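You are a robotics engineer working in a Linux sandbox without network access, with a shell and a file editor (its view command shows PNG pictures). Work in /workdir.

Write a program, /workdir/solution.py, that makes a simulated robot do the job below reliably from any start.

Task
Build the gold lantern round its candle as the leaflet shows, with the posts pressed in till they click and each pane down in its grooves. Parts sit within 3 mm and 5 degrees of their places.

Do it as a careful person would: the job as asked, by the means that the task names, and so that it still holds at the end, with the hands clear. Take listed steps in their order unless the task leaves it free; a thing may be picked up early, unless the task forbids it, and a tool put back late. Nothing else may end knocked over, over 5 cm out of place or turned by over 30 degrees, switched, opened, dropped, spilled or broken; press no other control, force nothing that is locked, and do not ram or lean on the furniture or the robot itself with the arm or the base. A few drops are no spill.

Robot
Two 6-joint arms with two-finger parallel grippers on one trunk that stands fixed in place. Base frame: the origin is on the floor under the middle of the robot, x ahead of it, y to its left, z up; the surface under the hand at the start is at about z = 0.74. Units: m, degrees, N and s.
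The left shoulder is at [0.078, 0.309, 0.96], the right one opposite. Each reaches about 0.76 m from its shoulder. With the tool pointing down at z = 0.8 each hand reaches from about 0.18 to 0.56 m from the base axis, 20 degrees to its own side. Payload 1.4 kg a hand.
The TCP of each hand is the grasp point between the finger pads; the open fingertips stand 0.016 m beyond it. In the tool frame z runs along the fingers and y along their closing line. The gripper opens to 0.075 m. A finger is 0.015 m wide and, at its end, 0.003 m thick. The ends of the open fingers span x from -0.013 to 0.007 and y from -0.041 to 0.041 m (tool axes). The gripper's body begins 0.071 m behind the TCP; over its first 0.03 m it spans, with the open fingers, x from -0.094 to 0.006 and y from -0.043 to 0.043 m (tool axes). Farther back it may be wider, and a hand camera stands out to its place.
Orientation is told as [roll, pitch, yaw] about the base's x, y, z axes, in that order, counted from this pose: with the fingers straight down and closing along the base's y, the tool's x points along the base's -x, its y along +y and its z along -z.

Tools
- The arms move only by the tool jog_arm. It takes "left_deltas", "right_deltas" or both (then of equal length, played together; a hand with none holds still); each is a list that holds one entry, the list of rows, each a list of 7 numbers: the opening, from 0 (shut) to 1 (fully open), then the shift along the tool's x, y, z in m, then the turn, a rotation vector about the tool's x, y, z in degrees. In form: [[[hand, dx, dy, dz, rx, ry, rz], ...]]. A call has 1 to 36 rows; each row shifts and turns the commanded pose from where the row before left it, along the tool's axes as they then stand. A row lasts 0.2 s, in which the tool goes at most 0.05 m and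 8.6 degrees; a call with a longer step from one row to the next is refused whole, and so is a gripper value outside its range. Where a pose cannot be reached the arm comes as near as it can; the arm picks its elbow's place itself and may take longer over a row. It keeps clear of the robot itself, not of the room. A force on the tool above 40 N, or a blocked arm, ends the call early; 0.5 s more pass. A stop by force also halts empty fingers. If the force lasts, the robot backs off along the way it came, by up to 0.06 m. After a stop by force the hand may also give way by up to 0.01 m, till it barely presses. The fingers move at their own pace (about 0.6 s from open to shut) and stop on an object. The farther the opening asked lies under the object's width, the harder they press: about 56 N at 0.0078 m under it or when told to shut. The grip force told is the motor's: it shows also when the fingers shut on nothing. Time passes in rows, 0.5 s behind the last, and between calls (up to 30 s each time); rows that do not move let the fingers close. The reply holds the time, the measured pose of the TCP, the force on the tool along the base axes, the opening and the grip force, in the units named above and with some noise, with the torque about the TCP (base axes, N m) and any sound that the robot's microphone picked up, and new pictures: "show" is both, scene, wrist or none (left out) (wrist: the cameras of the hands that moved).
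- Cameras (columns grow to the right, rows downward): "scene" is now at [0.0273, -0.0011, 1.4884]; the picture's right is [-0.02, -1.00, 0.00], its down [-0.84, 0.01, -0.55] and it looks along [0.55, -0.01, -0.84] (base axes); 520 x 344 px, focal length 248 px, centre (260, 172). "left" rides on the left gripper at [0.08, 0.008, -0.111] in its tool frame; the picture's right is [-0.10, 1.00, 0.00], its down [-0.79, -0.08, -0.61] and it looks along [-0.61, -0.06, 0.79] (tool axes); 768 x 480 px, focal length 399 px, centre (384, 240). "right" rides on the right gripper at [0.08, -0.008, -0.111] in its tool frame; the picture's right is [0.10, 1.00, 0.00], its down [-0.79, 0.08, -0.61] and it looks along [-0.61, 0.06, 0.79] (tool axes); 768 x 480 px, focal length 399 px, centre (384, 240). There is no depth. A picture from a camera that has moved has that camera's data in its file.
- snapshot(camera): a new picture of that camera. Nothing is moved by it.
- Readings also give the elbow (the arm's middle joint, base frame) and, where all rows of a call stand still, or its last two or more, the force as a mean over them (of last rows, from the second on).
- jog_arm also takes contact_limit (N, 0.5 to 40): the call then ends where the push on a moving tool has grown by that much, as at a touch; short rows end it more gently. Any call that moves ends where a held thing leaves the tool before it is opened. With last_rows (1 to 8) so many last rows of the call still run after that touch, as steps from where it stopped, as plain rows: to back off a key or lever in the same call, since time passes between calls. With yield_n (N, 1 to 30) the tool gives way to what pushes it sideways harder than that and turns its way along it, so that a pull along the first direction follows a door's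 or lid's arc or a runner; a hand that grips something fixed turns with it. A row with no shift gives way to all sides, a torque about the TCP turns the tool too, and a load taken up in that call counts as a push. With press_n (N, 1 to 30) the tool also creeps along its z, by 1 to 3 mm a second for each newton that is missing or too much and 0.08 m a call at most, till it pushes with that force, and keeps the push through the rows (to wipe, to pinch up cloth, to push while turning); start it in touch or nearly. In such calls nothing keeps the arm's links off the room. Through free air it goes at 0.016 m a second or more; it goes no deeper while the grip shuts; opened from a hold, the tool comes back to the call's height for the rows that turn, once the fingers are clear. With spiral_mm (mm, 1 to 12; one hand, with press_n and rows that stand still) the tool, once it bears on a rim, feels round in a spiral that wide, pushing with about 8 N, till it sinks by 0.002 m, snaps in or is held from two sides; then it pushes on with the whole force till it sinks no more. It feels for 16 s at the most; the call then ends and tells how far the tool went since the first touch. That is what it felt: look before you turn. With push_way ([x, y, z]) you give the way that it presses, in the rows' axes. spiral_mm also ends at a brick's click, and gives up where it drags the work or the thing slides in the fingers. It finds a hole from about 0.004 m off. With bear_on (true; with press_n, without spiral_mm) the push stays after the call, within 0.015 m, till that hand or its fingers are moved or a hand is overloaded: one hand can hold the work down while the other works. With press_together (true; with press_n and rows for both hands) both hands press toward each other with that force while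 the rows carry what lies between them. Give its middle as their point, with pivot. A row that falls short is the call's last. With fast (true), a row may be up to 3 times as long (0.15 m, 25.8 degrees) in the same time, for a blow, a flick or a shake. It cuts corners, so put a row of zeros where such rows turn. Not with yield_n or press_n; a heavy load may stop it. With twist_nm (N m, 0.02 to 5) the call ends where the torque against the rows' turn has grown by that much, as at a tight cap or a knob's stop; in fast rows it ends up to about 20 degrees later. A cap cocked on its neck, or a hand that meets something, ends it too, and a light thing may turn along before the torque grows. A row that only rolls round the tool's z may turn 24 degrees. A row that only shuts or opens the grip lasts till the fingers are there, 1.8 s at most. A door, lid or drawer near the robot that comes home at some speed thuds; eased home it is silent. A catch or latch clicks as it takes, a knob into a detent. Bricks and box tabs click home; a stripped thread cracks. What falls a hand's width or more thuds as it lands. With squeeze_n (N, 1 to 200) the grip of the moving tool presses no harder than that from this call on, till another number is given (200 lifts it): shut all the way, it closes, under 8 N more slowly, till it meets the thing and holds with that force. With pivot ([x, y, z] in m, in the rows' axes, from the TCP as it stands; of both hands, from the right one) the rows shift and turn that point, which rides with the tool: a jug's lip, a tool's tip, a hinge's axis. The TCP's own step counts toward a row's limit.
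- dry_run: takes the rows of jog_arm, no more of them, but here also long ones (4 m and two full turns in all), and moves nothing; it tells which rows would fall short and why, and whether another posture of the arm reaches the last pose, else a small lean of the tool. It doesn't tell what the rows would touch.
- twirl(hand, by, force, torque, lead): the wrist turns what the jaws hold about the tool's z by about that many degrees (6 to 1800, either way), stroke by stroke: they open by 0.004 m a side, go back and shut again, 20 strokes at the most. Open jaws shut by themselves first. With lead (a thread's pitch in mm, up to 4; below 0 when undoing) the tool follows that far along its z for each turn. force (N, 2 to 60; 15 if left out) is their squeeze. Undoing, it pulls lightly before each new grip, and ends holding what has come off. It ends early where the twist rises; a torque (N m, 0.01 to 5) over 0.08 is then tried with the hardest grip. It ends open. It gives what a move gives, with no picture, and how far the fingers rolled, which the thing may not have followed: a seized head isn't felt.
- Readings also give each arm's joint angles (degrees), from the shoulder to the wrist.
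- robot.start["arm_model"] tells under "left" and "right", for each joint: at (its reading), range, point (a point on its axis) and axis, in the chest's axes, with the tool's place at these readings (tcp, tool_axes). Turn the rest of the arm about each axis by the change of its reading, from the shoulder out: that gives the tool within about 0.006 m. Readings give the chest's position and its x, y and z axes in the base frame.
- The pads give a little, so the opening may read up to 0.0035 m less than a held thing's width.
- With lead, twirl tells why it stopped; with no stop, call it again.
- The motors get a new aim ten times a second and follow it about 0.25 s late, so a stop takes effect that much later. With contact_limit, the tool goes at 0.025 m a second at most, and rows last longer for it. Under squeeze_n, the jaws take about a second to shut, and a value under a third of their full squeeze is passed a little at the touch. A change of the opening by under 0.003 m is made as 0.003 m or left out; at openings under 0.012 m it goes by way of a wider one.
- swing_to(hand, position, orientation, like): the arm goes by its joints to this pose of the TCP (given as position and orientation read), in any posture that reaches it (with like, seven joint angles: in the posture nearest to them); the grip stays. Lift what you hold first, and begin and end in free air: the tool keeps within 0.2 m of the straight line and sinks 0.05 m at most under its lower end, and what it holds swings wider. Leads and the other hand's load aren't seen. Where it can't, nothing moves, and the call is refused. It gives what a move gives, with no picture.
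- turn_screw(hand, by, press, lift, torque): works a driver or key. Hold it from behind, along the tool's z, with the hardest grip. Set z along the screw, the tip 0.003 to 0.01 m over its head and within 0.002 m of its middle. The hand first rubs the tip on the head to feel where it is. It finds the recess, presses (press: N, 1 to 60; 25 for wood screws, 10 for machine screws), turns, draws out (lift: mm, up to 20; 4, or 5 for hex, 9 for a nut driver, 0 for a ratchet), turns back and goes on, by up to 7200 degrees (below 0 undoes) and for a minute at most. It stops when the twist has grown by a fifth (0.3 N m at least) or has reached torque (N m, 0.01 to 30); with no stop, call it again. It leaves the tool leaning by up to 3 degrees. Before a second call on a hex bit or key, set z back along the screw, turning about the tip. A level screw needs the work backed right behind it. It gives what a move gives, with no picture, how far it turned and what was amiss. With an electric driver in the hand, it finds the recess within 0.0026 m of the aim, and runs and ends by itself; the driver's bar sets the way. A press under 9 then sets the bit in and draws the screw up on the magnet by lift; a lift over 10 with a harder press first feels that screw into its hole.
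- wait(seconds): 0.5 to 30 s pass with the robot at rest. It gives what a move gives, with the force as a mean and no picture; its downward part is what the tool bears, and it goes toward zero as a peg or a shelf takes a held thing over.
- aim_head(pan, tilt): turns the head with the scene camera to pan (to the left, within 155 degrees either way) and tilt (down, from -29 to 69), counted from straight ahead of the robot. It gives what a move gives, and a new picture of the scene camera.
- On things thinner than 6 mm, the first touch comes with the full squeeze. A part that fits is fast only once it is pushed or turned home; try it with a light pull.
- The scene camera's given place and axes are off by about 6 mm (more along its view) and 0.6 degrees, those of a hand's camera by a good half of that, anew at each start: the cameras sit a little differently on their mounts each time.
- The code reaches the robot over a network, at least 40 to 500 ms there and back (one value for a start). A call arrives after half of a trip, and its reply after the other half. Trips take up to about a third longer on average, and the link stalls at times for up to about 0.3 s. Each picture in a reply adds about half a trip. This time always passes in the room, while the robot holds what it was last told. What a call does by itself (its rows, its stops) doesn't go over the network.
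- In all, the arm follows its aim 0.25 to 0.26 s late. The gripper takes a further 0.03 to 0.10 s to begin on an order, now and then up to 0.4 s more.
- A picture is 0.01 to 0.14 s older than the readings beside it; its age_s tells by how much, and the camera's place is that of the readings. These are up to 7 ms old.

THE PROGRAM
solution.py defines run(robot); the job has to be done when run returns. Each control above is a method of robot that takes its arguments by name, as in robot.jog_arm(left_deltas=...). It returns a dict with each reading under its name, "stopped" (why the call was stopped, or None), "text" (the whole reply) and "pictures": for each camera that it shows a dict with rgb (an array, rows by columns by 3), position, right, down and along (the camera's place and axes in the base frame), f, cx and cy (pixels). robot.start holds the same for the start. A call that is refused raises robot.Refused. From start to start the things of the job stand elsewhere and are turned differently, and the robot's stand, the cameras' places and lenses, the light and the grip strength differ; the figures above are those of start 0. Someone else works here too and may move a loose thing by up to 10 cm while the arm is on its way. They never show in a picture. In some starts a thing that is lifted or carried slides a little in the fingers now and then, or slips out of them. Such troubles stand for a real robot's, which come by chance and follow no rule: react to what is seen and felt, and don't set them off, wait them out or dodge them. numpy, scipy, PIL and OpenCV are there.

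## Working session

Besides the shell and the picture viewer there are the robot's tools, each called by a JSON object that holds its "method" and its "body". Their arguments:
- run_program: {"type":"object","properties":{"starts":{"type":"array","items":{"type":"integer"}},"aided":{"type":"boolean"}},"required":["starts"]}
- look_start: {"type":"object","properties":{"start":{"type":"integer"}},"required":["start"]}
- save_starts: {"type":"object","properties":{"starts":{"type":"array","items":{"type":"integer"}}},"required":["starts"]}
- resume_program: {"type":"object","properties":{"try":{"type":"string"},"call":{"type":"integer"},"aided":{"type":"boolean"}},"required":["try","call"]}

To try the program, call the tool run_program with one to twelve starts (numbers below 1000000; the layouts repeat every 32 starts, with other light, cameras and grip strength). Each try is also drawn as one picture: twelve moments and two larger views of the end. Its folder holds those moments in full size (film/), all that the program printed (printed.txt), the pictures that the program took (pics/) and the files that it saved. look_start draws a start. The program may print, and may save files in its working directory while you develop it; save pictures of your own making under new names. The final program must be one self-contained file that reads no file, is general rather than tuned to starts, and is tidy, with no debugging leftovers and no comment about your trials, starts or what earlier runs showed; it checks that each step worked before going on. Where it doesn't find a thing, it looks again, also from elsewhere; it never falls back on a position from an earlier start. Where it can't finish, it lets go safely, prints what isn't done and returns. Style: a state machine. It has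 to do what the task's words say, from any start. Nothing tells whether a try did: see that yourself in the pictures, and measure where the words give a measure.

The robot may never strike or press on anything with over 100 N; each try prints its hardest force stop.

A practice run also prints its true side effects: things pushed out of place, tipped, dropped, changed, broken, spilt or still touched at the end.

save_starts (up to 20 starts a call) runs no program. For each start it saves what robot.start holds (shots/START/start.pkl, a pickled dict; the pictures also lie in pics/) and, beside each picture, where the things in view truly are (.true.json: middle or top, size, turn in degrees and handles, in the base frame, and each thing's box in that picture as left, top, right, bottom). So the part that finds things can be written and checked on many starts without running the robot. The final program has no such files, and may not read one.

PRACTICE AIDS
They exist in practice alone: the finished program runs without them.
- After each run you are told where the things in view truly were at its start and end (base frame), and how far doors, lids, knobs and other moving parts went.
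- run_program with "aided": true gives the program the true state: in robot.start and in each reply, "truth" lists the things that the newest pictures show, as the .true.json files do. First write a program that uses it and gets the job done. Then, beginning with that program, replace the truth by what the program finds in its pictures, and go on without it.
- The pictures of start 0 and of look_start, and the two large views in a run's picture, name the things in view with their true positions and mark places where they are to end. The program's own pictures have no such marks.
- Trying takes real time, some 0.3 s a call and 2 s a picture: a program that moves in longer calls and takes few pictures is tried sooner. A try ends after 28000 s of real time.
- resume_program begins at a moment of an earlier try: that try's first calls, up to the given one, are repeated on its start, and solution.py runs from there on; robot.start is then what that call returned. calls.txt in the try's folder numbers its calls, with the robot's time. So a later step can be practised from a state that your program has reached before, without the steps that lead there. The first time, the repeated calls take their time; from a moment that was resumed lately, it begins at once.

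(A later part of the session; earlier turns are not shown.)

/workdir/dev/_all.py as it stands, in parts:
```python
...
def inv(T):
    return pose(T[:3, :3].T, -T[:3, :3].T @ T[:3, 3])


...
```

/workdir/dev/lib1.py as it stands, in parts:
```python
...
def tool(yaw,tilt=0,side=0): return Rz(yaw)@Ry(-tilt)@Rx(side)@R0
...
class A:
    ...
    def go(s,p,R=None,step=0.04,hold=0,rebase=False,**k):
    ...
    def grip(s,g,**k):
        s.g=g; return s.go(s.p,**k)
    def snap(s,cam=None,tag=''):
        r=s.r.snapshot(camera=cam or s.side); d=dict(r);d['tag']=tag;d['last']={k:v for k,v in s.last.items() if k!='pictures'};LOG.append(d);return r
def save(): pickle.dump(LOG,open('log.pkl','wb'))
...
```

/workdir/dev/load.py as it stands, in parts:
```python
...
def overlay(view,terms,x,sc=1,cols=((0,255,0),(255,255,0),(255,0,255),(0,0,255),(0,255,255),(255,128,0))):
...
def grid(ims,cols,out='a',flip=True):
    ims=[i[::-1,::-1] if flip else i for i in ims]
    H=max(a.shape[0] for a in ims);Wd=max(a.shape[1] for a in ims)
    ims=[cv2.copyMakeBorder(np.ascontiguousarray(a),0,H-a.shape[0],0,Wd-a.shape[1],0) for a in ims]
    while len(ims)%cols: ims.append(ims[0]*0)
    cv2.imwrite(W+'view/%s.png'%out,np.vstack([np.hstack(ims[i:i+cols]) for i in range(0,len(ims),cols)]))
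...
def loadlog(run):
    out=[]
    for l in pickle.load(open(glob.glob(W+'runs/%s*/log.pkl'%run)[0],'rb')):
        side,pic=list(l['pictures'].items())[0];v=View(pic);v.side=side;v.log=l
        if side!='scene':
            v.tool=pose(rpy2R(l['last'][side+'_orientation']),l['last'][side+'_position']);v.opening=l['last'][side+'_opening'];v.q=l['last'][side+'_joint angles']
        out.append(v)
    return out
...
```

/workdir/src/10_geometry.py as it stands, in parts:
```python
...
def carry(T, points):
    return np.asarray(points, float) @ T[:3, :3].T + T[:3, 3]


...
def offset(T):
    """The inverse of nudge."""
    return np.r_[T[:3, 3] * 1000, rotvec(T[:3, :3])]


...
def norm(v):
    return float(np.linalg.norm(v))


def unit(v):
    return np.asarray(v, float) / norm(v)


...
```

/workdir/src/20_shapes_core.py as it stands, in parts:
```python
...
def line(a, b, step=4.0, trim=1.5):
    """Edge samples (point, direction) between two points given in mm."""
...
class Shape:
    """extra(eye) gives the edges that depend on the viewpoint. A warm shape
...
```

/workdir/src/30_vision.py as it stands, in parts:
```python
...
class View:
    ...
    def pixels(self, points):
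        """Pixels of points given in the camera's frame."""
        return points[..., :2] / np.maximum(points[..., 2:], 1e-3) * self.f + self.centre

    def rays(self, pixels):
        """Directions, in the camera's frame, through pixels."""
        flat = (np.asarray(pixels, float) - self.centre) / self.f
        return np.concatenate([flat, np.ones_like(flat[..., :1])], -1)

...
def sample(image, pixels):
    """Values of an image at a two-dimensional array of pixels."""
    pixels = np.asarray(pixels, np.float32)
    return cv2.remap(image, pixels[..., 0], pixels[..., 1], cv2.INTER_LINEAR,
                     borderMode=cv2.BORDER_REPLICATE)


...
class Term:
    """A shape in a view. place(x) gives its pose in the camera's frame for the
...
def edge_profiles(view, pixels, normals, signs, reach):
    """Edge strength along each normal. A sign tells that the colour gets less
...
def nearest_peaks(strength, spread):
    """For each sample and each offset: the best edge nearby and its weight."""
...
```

View /workdir/view/a.png

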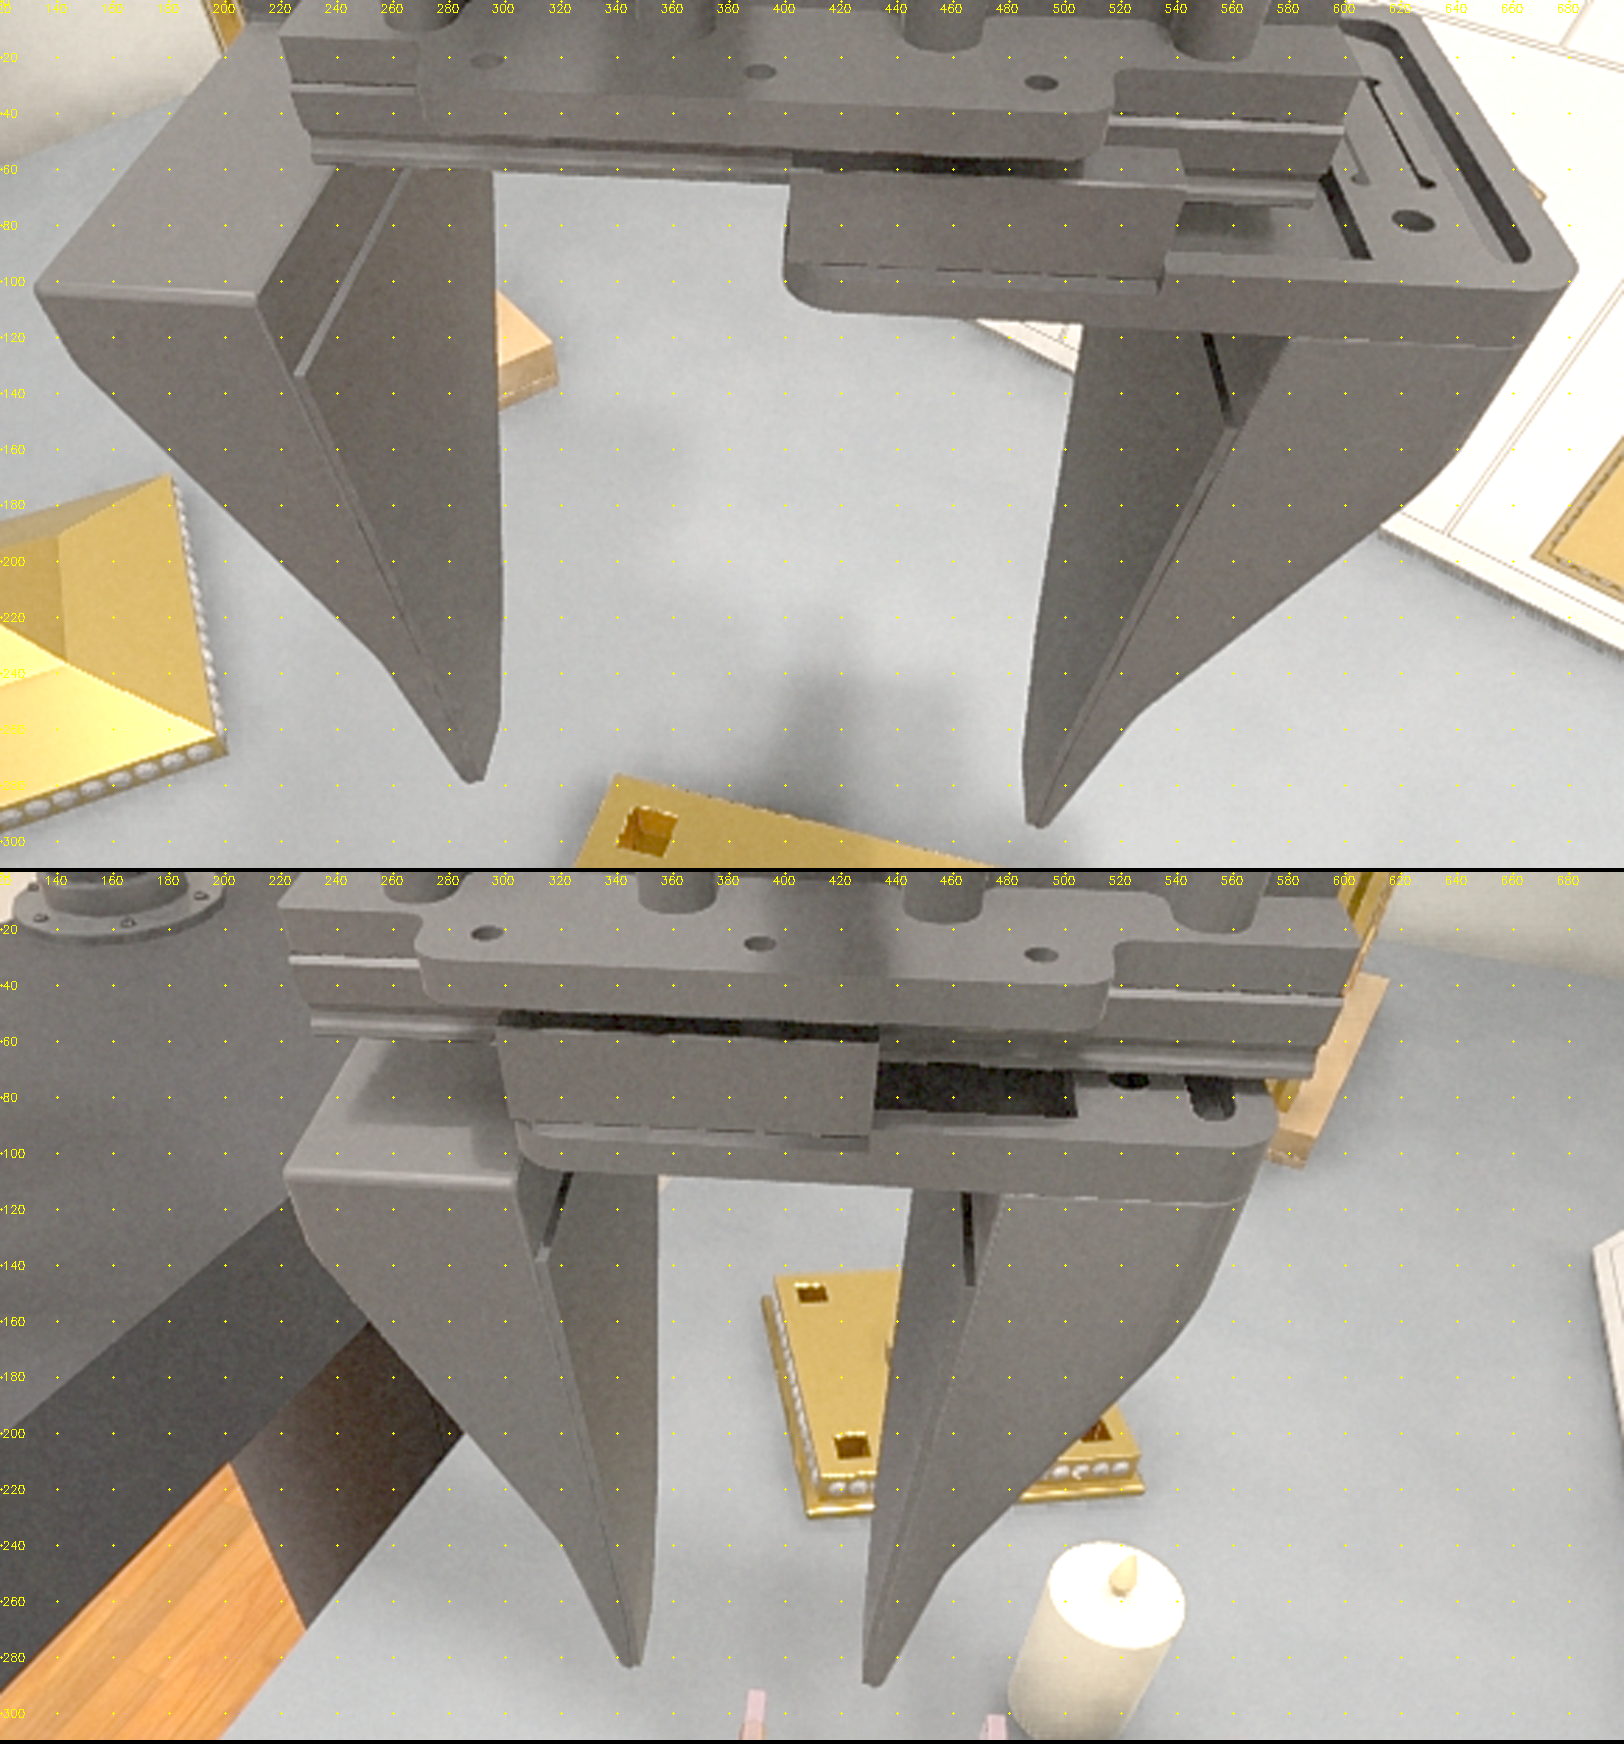

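```bash
cd /workdir; cat > dev/t3.py <<'E'
from load import *
V5=loadlog('005');V6=loadlog('006')
a=V5[1];b=[v for v in V6 if v.side=='right' and abs(v.opening-.0304)<1e-3][0]
M=inv(a.tool)@a.camera;print(offset(M)[:3],offset(inv(b.tool)@b.camera)[:3])
def P(X,Y): return np.array([767-(120+X/2.8-.5),479-((Y%872)/2.8-.5)])
pts={'A1':(36,290,285,1172),'A2':(78,368,308,1246),'A3':(381,661,566,1548),'A4':(468,782,623,1665),'A5':(484,780,640,1665),'A6':(501,710,655,1595),'Apad':(300,378,540,1260),'Atop':(257,302,515,1186),
'B1':(1578,268,1273,1132),'B2':(1457,458,1203,1302),'B2b':(1425,490,1170,1347),'B3':(1137,713,945,1575),'B4':(1046,826,880,1685),'B5':(1029,824,864,1683),'B6':(1023,755,864,1610),'Bpad':(1228,428,972,1284),'Bcar':(784,270,517,1135),'Bc2':(1186,190,878,1042),'Bc3':(1520,348,1238,1203)}
for k,p in pts.items():
    s=1 if k[0]=='A' else -1
    A=np.zeros((3,3));B=np.zeros(3);rs=[]
    for (X_,Y_),op in((p[:2],.075),(p[2:],.0304)):
        d=unit(M[:3,:3]@a.rays(P(X_,Y_)));o=M[:3,3]-[0,s*op/2,0];N=np.eye(3)-np.outer(d,d);A+=N;B+=N@o;rs.append((N,o))
    x=np.linalg.solve(A,B);print(k,x*1000,[round(1000*norm(N@(x-o)),2) for N,o in rs])
E
cd dev; python3 t3.py
cd ..; cat > dev/exp4.py <<'E'
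def run(robot):
    L=A(robot,'left');R=A(robot,'right')
    R.go([0.33,-0.12,0.97],tool(30,10))
    for g in(0.75,0.5,0.25,0.1,0,1): R.grip(g);R.snap(tag='fing')
    # left looks at right gripper
    L.go([0.33,0.14,0.93],tool(-85,45));L.snap(tag='grip')
    R.go([0.33,-0.12,0.95],tool(0,0));L.snap(tag='grip')
    R.go([0.33,-0.12,0.95],tool(90,0));L.snap(tag='grip')
    R.go([0.30,-0.15,0.97],tool(30,10))
    L.go([0.38,0.2,0.98],tool(-30,25))
    p=np.array([0.492,0.363,0.85]);T=tool(-8,25)
    L.g=0.55
    L.go(p+[-0.06,0,0.08],T)
    L.go(p+[-0.006,-0.001,-0.003],T);L.snap()
    L.grip(0);L.snap()
    L.go(p+[-0.006,0,0.06],step=0.01);L.snap(tag='post')
    L.go([0.42,0.2,0.97],tool(-20,25))
    L.go([0.36,0.08,0.95],tool(-40,25));L.snap(tag='post')
    R.go([0.29,-0.07,0.95],tool(50,20));R.snap(tag='post')
    R.go([0.32,-0.0,0.86],tool(60,40));R.snap(tag='post')
    R.go([0.335,0.04,0.83],tool(60,45));R.snap(tag='post')
    R.go([0.30,-0.1,0.9],tool(50,30))
    L.go([0.40,0.10,0.93],tool(-40,25,-50));R.snap(tag='post')
    R.go([0.33,-0.03,0.90],tool(50,30));R.snap(tag='post')
    R.go([0.30,-0.15,0.97],tool(30,10))
    L.go([0.42,0.2,0.97],tool(-20,25))
    save()
E
cat dev/kin_.py dev/lib1.py dev/exp4.py > solution.py
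```

```text
[  81.22   -7.1  -110.66] [  79.86   -6.8  -110.6 ]
A1 [  1.71  24.54 -54.62] [0.18, 0.18]
A2 [  0.38  25.79 -45.61] [0.38, 0.38]
A3 [ 3.22  5.86 -6.65] [0.04, 0.04]
A4 [-0.12  2.25 24.52] [0.14, 0.14]
A5 [ 0.09 -0.29 23.54] [0.0, 0.0]
A6 [-9.08 -1.36 19.21] [0.05, 0.05]
Apad [  1.39   3.6  -46.67] [0.22, 0.22]
Atop [  2.41   4.3  -55.13] [0.12, 0.12]
B1 [ -0.03 -25.03 -62.66] [0.28, 0.28]
B2 [ -0.79 -25.57 -44.43] [0.53, 0.53]
B2b [  1.7  -23.2  -41.89] [0.06, 0.06]
B3 [ 0.76 -8.42 -4.26] [0.28, 0.28]
B4 [ 1.51 -3.26 21.04] [0.06, 0.06]
B5 [ 1.11 -1.12 21.55] [0.05, 0.05]
B6 [-9.47 -0.64 19.98] [0.3, 0.3]
Bpad [  0.26  -4.76 -46.34] [0.01, 0.01]
Bcar [ -0.91  34.78 -58.28] [0.3, 0.3]
Bc2 [  1.04   5.71 -68.28] [0.16, 0.16]
Bc3 [ -0.66 -24.93 -55.45] [0.04, 0.04]
```

{"method": "run_program", "body": {"starts": [6], "aided": true}}

```text
start 6: the program ran to its end; ended at 51 s after 44 calls; force stops 0; side effects: lantern post is still touched; picture: runs/007_start6/film.png
truly, at the start (base frame, m): lantern base middle [0.363, -0.038, 0.754], turned -152.0 degrees; lantern candle middle [0.444, -0.173, 0.78], turned 25.0 degrees; lantern roof middle [0.279, 0.23, 0.776], turned -21.0 degrees; trellis pane middle [0.381, -0.325, 0.804], turned -74.0 degrees; trellis pane middle [0.429, -0.312, 0.804], turned -74.0 degrees; trellis pane middle [0.477, -0.298, 0.804], turned -74.0 degrees; trellis pane middle [0.525, -0.285, 0.804], turned -74.0 degrees; lantern post middle [0.501, 0.422, 0.813], turned -98.0 degrees; lantern post middle [0.492, 0.363, 0.813], turned -98.0 degrees; lantern post middle [0.484, 0.303, 0.813], turned -98.0 degrees; lantern post middle [0.475, 0.244, 0.813], turned -98.0 degrees; slotted block middle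 [0.453, -0.305, 0.753], turned -74.0 degrees; post block middle [0.488, 0.333, 0.75], turned -98.0 degrees
truly, at the end (base frame, m): lantern base middle [0.363, -0.038, 0.754], turned -152.0 degrees; lantern candle middle [0.444, -0.173, 0.78], turned 25.0 degrees; lantern roof middle [0.279, 0.23, 0.776], turned -21.0 degrees; trellis pane middle [0.381, -0.325, 0.804], turned -74.0 degrees; trellis pane middle [0.429, -0.312, 0.804], turned -74.0 degrees; trellis pane middle [0.477, -0.298, 0.804], turned -74.0 degrees; trellis pane middle [0.525, -0.285, 0.804], turned -74.0 degrees; lantern post middle [0.493, 0.399, 0.813], turned -98.0 degrees; lantern post middle [0.426, 0.199, 0.932], turned -108.0 degrees; lantern post middle [0.477, 0.28, 0.813], turned -98.0 degrees; lantern post middle [0.469, 0.221, 0.813], turned -98.0 degrees; post block middle [0.481, 0.31, 0.75], turned -98.0 degrees; slotted block middle [0.453, -0.305, 0.753], turned -74.0 degrees; lantern leaflet middle [0.732, -0.02, 0.873], turned -90.0 degrees
d [ 0.33 -0.12  0.97] err [ 0.1 -0.7  0.3] [-0.1 -0.  -0.2] F [0.7, 0.1, -0.1] op 0.0189 0.1 None t 5.7 
r cmd [ 0.33 -0.12  0.97] err [ 0.  -0.5  0.3] [-0.1 -0.  -0.3] F [0.5, 0.7, 0.5] op 0.0081 0.0 None t 7.6 
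r cmd [ 0.33 -0.12  0.97] err [ 0.1 -0.5  0.3] [-0.1  0.   0.1] F [-0.7, -0.5, -0.4] op 0.0 45.4 None t 8.9 
r cmd [ 0.33 -0.12  0.97] err [ 0.1 -0.6  0.3] [-0.1 -0.  -0. ] F [0.5, -1.3, -0.5] op 0.0744 0.1 None t 10.7 
l cmd [0.33 0.14 0.93] err [0.2 0.9 1.2] [ 0.  -0.3  0.3] F [-0.6, 0.5, 0.4] op 0.075 0.1 None t 14.2 
r cmd [ 0.33 -0.12  0.95] err [-0.5 -0.6 -0.1] [-0.2 -0.3  0.5] F [0.4, 0.3, 0.0] op 0.0744 0.1 None t 16.2 
r cmd [ 0.33 -0.12  0.95] err [ 0.4 -0.1 -0.7] [-0.3  0.2 -0.4] F [1.4, 0.8, 0.5] op 0.0744 0.0 None t 19.7 
r cmd [ 0.3  -0.15  0.97] err [-0.8  0.3 -0.5] [0.1 0.3 0.2] F [2.3, 0.7, 0.3] op 0.0744 0.0 None t 22.5 
l cmd [0.38 0.2  0.98] err [-0.8 -0.1  0. ] [-0.1 -0.2  0.1] F [1.8, -0.2, 0.4] op 0.075 0.0 None t 24.8 
l cmd [0.432 0.363 0.93 ] err [-2.  -0.5 -1.1] [0.  0.1 0.3] F [-0.2, -0.5, 1.1] op 0.0409 0.0 None t 26.6 
l cmd [0.486 0.362 0.847] err [-1.9 -0.5  1. ] [-0.1  0.1 -0. ] F [-2.2, -0.3, -0.3] op 0.0409 0.1 None t 27.9 
l cmd [0.486 0.362 0.847] err [-2.   0.   1.1] [-0.1  0.  -0. ] F [-0.4, 0.0, -0.2] op 0.0174 59.0 None t 29.5 
l cmd [0.486 0.363 0.91 ] err [-3.4 -0.8 -5.6] [-0.3  1.2 -0. ] F [-1.2, -1.1, -1.4] op 0.0174 59.4 None t 32.0 
l cmd [0.42 0.2  0.97] err [-1.4  1.3 -5.8] [0.4 0.9 0.1] F [-1.7, 0.3, -2.1] op 0.0174 59.1 None t 34.2 
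l cmd [0.36 0.08 0.95] err [-1.9  0.9 -1.2] [0.3 0.2 0. ] F [1.3, -1.4, -0.2] op 0.0174 59.3 None t 35.8 
r cmd [ 0.29 -0.07  0.95] err [-0.2  0.2  1.1] [ 0.1 -0.3 -0.4] F [0.0, 1.0, 1.4] op 0.0744 0.1 None t 37.6 
r cmd [ 0.32 -0.    0.86] err [ 1.9 -1.5  3. ] [ 0.1 -0.3 -0.2] F [-0.5, -0.6, 1.3] op 0.0744 0.2 None t 39.3 
r cmd [0.335 0.04  0.83 ] err [-1.4 -1.9  0.4] [-0.3  0.  -0.1] F [-0.7, -1.9, 0.5] op 0.0744 0.1 None t 40.9 
r cmd [ 0.3 -0.1  0.9] err [-1.6  0.7 -1. ] [-0.1  0.3  0.3] F [0.2, 0.0, -0.1] op 0.0744 0.1 None t 43.0 
l cmd [0.4  0.1  0.93] err [-0.3  1.7 -2. ] [ 0.9 -0.2  0.2] F [-2.6, -0.7, -1.5] op 0.0174 58.8 None t 45.1 
r cmd [ 0.33 -0.03  0.9 ] err [-1.1 -0.8  0.9] [ 0.2 -0.1  0.2] F [-1.5, -0.9, -0.8] op 0.0744 0.1 None t 46.9 
r cmd [ 0.3  -0.15  0.97] err [-0.9  1.4 -1.6] [-0.2  0.6  0.3] F [0.0, -0.3, -1.1] op 0.0744 0.0 None t 48.9 
l cmd [0.42 0.2  0.97] err [-1.3  2.2 -3.5] [0.1 0.7 0.3] F [-2.0, 0.1, -1.7] op 0.0174 58.9 None t 51.2
```

```bash
cd /workdir; cat > dev/show.py <<'E'
from load import *
# show.py run tag-or-indices cols scale
V=loadlog(sys.argv[1]);sel=sys.argv[2]
idx=[int(i) for i in sel.split(',')] if sel[0].isdigit() or sel[0]=='-' else [i for i,v in enumerate(V) if v.log['tag']==sel]
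sc=float(sys.argv[4]);ims=[]
for i in idx:
    v=V[i];im=(255*(v.rgb[:,:,::-1]/255.)**.8).astype(np.uint8)
    if v.side!='scene': im=im[::-1,::-1]
    im=cv2.resize(im,None,fx=sc,fy=sc,interpolation=cv2.INTER_AREA);cv2.putText(im,'%d %s %s'%(i,v.side,v.log['tag']),(4,16),0,.5,(0,255,255),1);ims.append(im)
grid(ims,int(sys.argv[3]),flip=False)
E
cd dev; python3 show.py 007 6,7,8,10,12,13,14,15,16,17 3 0.8
```

```text
(no output)
```

View /workdir/view/a.png

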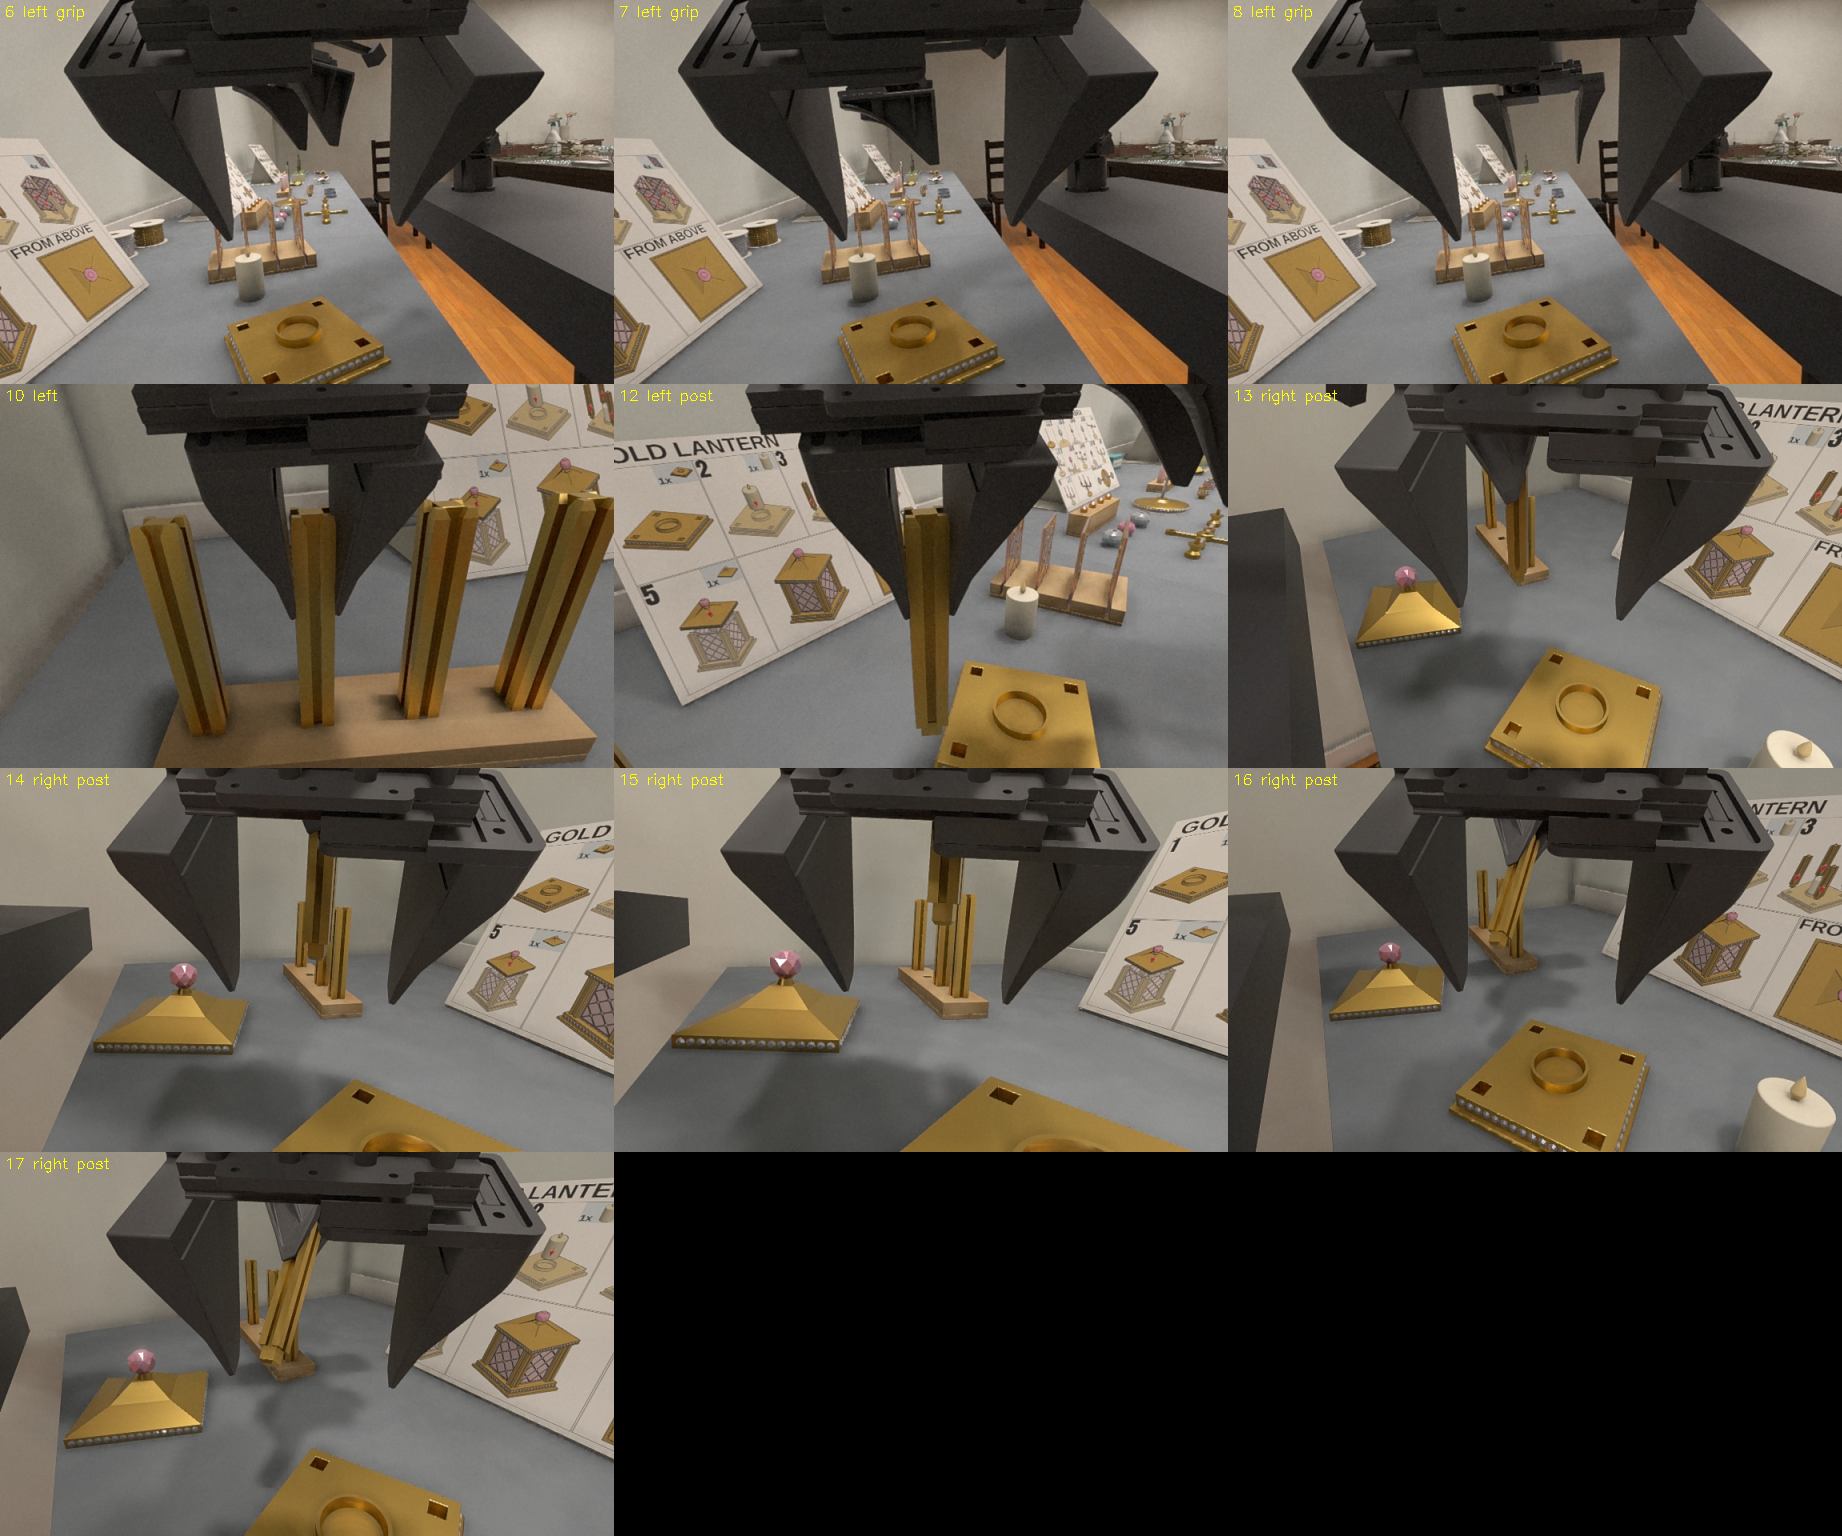

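```bash
cd /workdir; cat > dev/z.py <<'E'
from load import *
# z.py run scale gamma idx x0 y0 x1 y1 ...  side by side, upright coordinates
V=loadlog(sys.argv[1]);sc=float(sys.argv[2]);g=float(sys.argv[3]);a=list(map(int,sys.argv[4:]));ims=[]
while a:
    i,x0,y0,x1,y1=a[:5];a=a[5:];v=V[i]
    im=v.rgb[:,:,::-1]
    if v.side!='scene': im=im[::-1,::-1]
    im=np.clip(255*(im[y0:y1,x0:x1]/255.)**g,0,255).astype(np.uint8)
    im=cv2.resize(im,None,fx=sc,fy=sc,interpolation=cv2.INTER_CUBIC)
    for x in range(-(-x0//20)*20,x1,20): cv2.putText(im,str(x),(int((x-x0)*sc)-12,12),0,.38,(0,255,255),1)
    for y in range(-(-y0//20)*20,y1,20): cv2.putText(im,str(y),(2,int((y-y0)*sc)+5),0,.38,(0,255,255),1)
    ims.append(im)
H=max(i.shape[0] for i in ims)
cv2.imwrite(W+'view/a.png',np.hstack([cv2.copyMakeBorder(i,0,H-i.shape[0],0,4,0) for i in ims]))
E
cd dev; python3 z.py 007 6 0.7 15 380 130 440 220 17 310 200 380 280 7 270 90 420 220
cat > t4.py <<'E'
from load import *
V=[v for v in loadlog('007') if v.log['tag']=='fing']
M=inv(V[0].tool)@V[0].camera;print([offset(inv(v.tool)@v.camera)[:3] for v in V],[v.opening for v in V])
# epipolar planes through the camera containing tool y; param = angle th of ray in tool xz-plane
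ths=np.radians(np.arange(-62,-25,0.75));ts=np.arange(-1.1,1.1,0.001)
res={k:[] for k in range(4)}
for th in ths:
    d=np.array([np.sin(th),0,np.cos(th)])[None]+ts[:,None]*Y
    obs={k:[] for k in range(4)}
    for v in V:
        if v.opening<.015: continue
        px=v.pixels(d@M[:3,:3]);g=sample(v.grey,px[None])[0];w=sample(v.warm,px[None])[0]
        dark=np.convolve((g<62)&(abs(w)<.25),np.ones(5)/5,'same')>.5
        e=np.nonzero(np.diff(dark*1))[0]
        runs=[(a,b) for a,b in zip(e[:-1],e[1:]) if dark[a+1] and b-a>6]
        gr=np.abs(np.gradient(cv2.GaussianBlur(g[None],(0,0),1)[0]))
        for s,ks in((-1,(0,1)),(1,(2,3))):
            r=[r for r in runs if s*(ts[(r[0]+r[1])//2]*.13+M[1,3]+.001)>0 and abs(ts[r[0] if s>0 else r[1]])<.45]
            if len(r)==1:
                for k,i in zip(ks,r[0]):
                    i=i-5+gr[i-5:i+6].argmax();obs[k].append((ts[i],s*v.opening/2))
    for k in range(4):
        o=np.array(obs[k])
        if len(o)>=3:
            A=np.c_[o[:,0],-np.ones(len(o))];(rng,y0),*_=np.linalg.lstsq(A,o[:,1]-M[1,3],rcond=None)
            err=abs(A@[rng,y0]-o[:,1]+M[1,3]).max()
            if err<.0004: res[k].append(np.array([M[0,3]+rng*np.sin(th),y0,M[2,3]+rng*np.cos(th)])*1000)
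for k in res: print(k,' '.join('(%.1f %.1f %.1f)'%tuple(p) for p in res[k]))
E
python3 t4.py
```

```text
[array([  81.57,   -7.79, -110.86]), array([  81.46,   -7.74, -111.02]), array([  81.46,   -7.74, -111.02]), array([  81.45,   -7.91, -111.02]), array([  81.67,   -7.8 , -110.98]), array([  81.45,   -7.75, -111.12])] [0.0561, 0.0381, 0.0189, 0.0081, 0.0, 0.0744]
0 (-0.3 -26.2 -54.1) (-0.2 -26.1 -52.6) (0.2 -25.9 -49.5) (2.2 -25.1 -49.4) (0.1 -26.0 -46.1) (0.8 -25.4 -44.8) (0.9 -24.9 -43.2) (1.1 -24.2 -41.6) (1.4 -23.3 -39.9) (1.2 -22.7 -37.8) (1.3 -21.8 -36.1) (0.0 -21.7 -32.8) (-0.0 -20.8 -30.7) (0.2 -19.7 -28.8) (-1.3 -19.3 -25.1) (1.6 -17.3 -25.8) (0.4 -16.9 -22.3) (-1.1 -15.9 -15.7) (1.4 -13.9 -16.1) (1.7 -12.7 -14.0) (1.7 -10.5 -8.6) (1.6 -9.4 -5.7) (1.4 -8.7 -2.4) (1.7 -8.1 0.1) (1.6 -7.6 3.3) (1.5 -7.0 6.8) (1.4 -6.4 10.3) (1.3 -5.9 13.9) (1.3 -5.2 17.6) (1.5 -4.5 21.0)
1 (-47.5 -2.9 -21.3) (-45.9 -2.8 -19.9) (-45.6 -2.9 -17.6) (-42.3 -2.6 -17.5) (-41.1 -2.6 -13.3) (-39.1 -2.3 -12.3) (-37.9 -2.2 -10.6) (-37.5 -2.3 -8.3) (-35.7 -2.2 -7.1) (-33.7 -2.0 -6.1) (-33.2 -2.1 -3.9) (-31.2 -1.9 -2.9) (-29.7 -1.8 -1.6) (-29.4 -1.8 1.1) (-27.9 -1.7 2.5) (-25.7 -1.5 3.2) (-24.1 -1.4 4.4) (-22.8 -1.3 6.1) (-22.0 -1.4 8.3) (-20.1 -1.3 9.3) (-18.8 -1.3 10.9) (-16.0 -1.3 14.0) (-15.4 -1.5 16.6) (-12.9 -1.3 16.8) (-11.7 -1.3 18.7) (-10.3 -1.3 20.3) (-8.7 -1.4 21.7) (-6.4 -1.4 22.0) (-3.7 -1.4 21.8) (-1.6 -1.5 22.2) (1.0 -1.4 21.9)
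2 (-47.0 0.5 -21.7) (-45.8 0.5 -20.0) (-44.6 0.5 -18.3) (-35.7 -1.5 -17.5) (-34.6 -0.4 -8.1) (-30.9 -0.9 -6.0) (-30.5 -0.7 -3.6) (-30.0 -0.6 -1.2) (-27.6 -1.0 -0.7) (-26.2 -1.1 0.7) (-24.7 -1.2 2.1) (-24.2 -1.0 4.6) (-23.3 -1.0 6.6) (-21.9 -1.1 8.2) (-19.8 -1.3 8.9) (-18.7 -1.2 10.8) (-17.3 -1.3 12.3) (-16.7 -1.1 14.9) (-14.7 -1.2 15.7) (-13.4 -1.2 17.4) (-12.2 -1.2 19.3) (-10.5 -1.3 20.6) (-8.3 -1.5 21.1) (-7.0 -1.1 22.9) (-4.0 -1.3 22.2) (-1.4 -1.3 22.0) (0.7 -1.2 22.4)
3 (3.4 23.2 -55.1) (3.7 23.1 -53.8) (2.9 23.8 -51.5) (2.4 24.0 -49.6) (3.1 23.5 -48.5) (3.2 23.0 -46.8) (3.3 22.2 -45.2) (2.1 21.4 -40.6) (1.2 21.1 -37.9) (1.6 20.1 -36.3) (1.6 19.1 -34.3) (1.2 18.6 -31.9) (1.2 17.7 -29.8) (0.8 17.0 -27.2) (0.9 16.1 -25.1) (1.1 14.8 -23.0) (1.2 13.9 -20.8) (2.0 11.5 -16.9) (2.6 10.2 -15.1) (2.7 9.0 -12.6) (2.9 7.7 -10.2) (3.1 6.5 -7.7) (2.5 5.9 -4.0) (2.5 5.3 -1.1) (2.4 4.8 2.3) (2.6 4.2 5.2) (2.1 3.7 9.1) (2.6 2.9 11.9) (2.5 2.3 15.7) (2.5 1.6 19.5)
```

View /workdir/view/a.png

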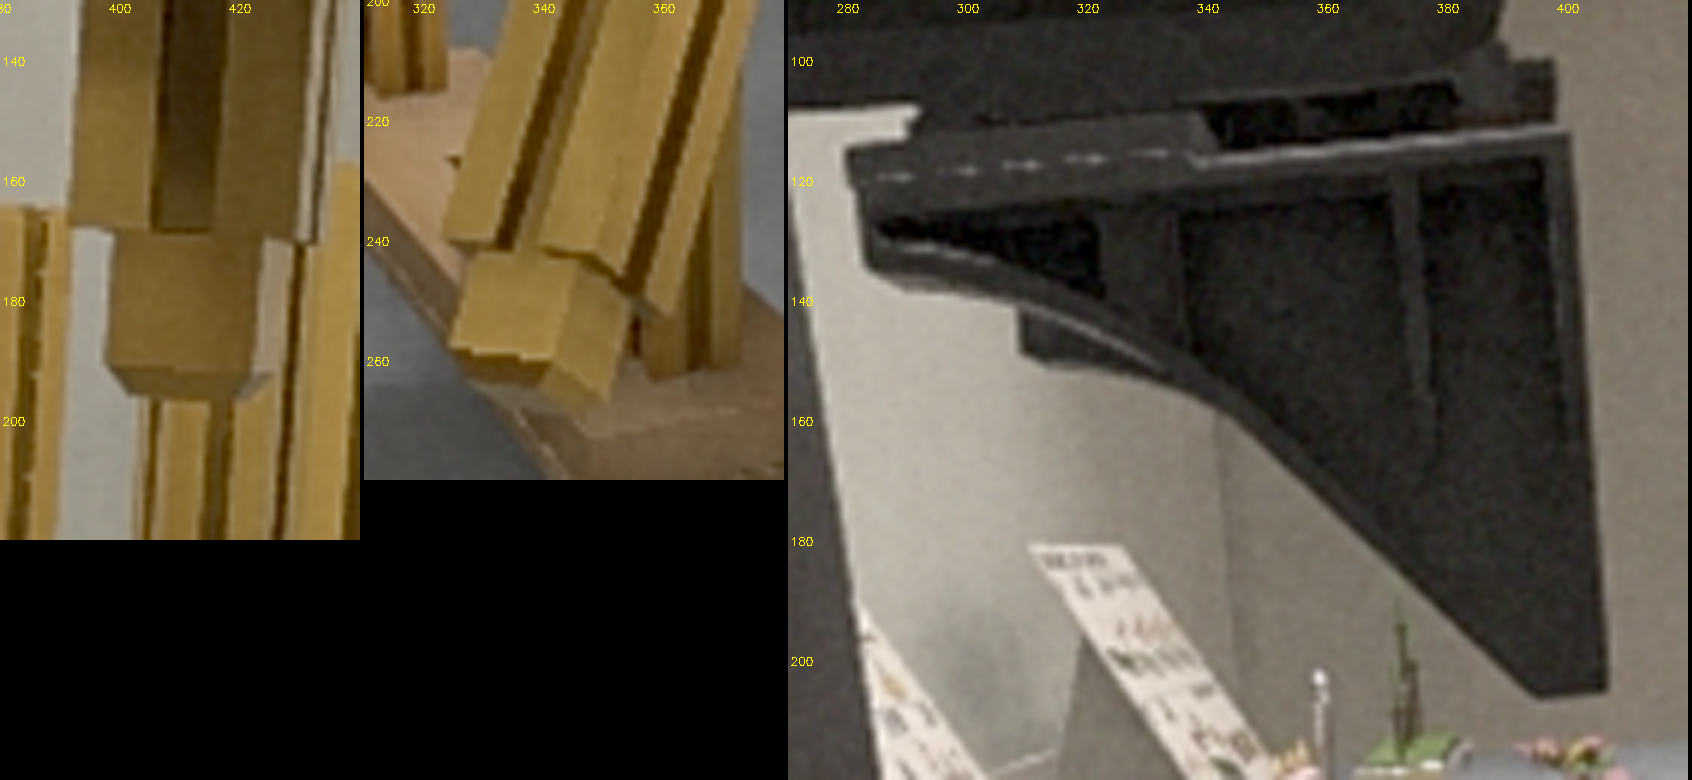

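```bash
cd /workdir; cat > dev/t5.py <<'E'
from load import *
V=[v for v in loadlog('007') if v.log['tag']=='fing' and v.opening>.005]
M=inv(V[0].tool)@V[0].camera;M[:3,3]+=[.0045,.0013,-.006]
def make(d,op):
    xf,yt,zt,yk,zk,y2,xt,xm,xe,ye,zc,zr,xc,ym=d
    e=[]
    for s in(-1,1):
        P=lambda x,y,z:(x,s*(y+op*500),z)
        e+=[line(P(xf,yt,zt),P(xf,yk,zk),2.8),line(P(xf,yk,zk),P(xf,y2,-48),3),line(P(xt,0,zt),P(xm,ym,0),2.4),line(P(xm,ym,0),P(xe,ye,-25),3.5),line(P(xf,.5,zt),P(xf,yt-.5,zt),1,.4),line(P(xf,0,zt),P(xt,0,zt),3.3)]
    if op>.05: e+=[line((xc,-op*500+28,zc),(xc,-op*500+14,zc),2)]
    return Shape([],e)
from scipy.optimize import least_squares
d=np.array([6.3,3,16,7.9,-12.5,23.3,-4,-18.5,-41,1.6,-61,-72,4.5,0.2]);T=inv(M)
for it in range(5):
    data=[]
    for v in V:
        e=make(d,v.opening).edges;px=v.pixels(carry(T,e[:,:3]));al=v.pixels(carry(T,e[:,:3]+e[:,3:]*1e-4))-px;n=al[:,::-1]*[1,-1]/np.linalg.norm(al,axis=1)[:,None]
        pl,w=nearest_peaks(edge_profiles(v,px,n,np.zeros(len(e)),6),3);data.append((px+n*pl[:,6:7],n,w[:,6]))
    d0=d.copy()
    def res(d):
        o=[]
        for v,(a,n,w) in zip(V,data):
            e=make(d,v.opening).edges
            if len(e)!=len(a): return np.full(sum(len(x[0]) for x in data)+len(d),5.)
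            o.append(((v.pixels(carry(T,e[:,:3]))-a)*n).sum(1)*w)
        return np.concatenate(o+[(d-d0)/2])
    r=least_squares(res,d,loss='cauchy',f_scale=.7,diff_step=1e-4);d=r.x;print(d,np.median(abs(r.fun)))
grid([overlay(v,[Term(v,make(d,v.opening),lambda x:T)],0,2)[300:,200:1400] for v in (V[-1],V[2])],1)
E
cd dev; python3 t5.py
```

```text
[  6.82   2.65  15.2    7.62 -11.98  22.69  -4.57 -18.17 -40.21   1.62 -61.3  -72.     4.3    0.09] 0.2392897519774275
[  6.82   2.65  15.2    7.62 -11.98  22.7   -4.57 -18.17 -40.21   1.62 -61.3  -72.     4.3    0.09] 0.20400068459535325
[  6.82   2.65  15.2    7.62 -11.98  22.7   -4.57 -18.17 -40.21   1.62 -61.3  -72.     4.3    0.09] 0.2045833995233871
[  6.82   2.65  15.2    7.62 -11.98  22.7   -4.57 -18.17 -40.21   1.62 -61.3  -72.     4.3    0.09] 0.2045834094177867
[  6.82   2.65  15.2    7.62 -11.98  22.7   -4.57 -18.17 -40.21   1.62 -61.3  -72.     4.3    0.09] 0.20458339556552438
```

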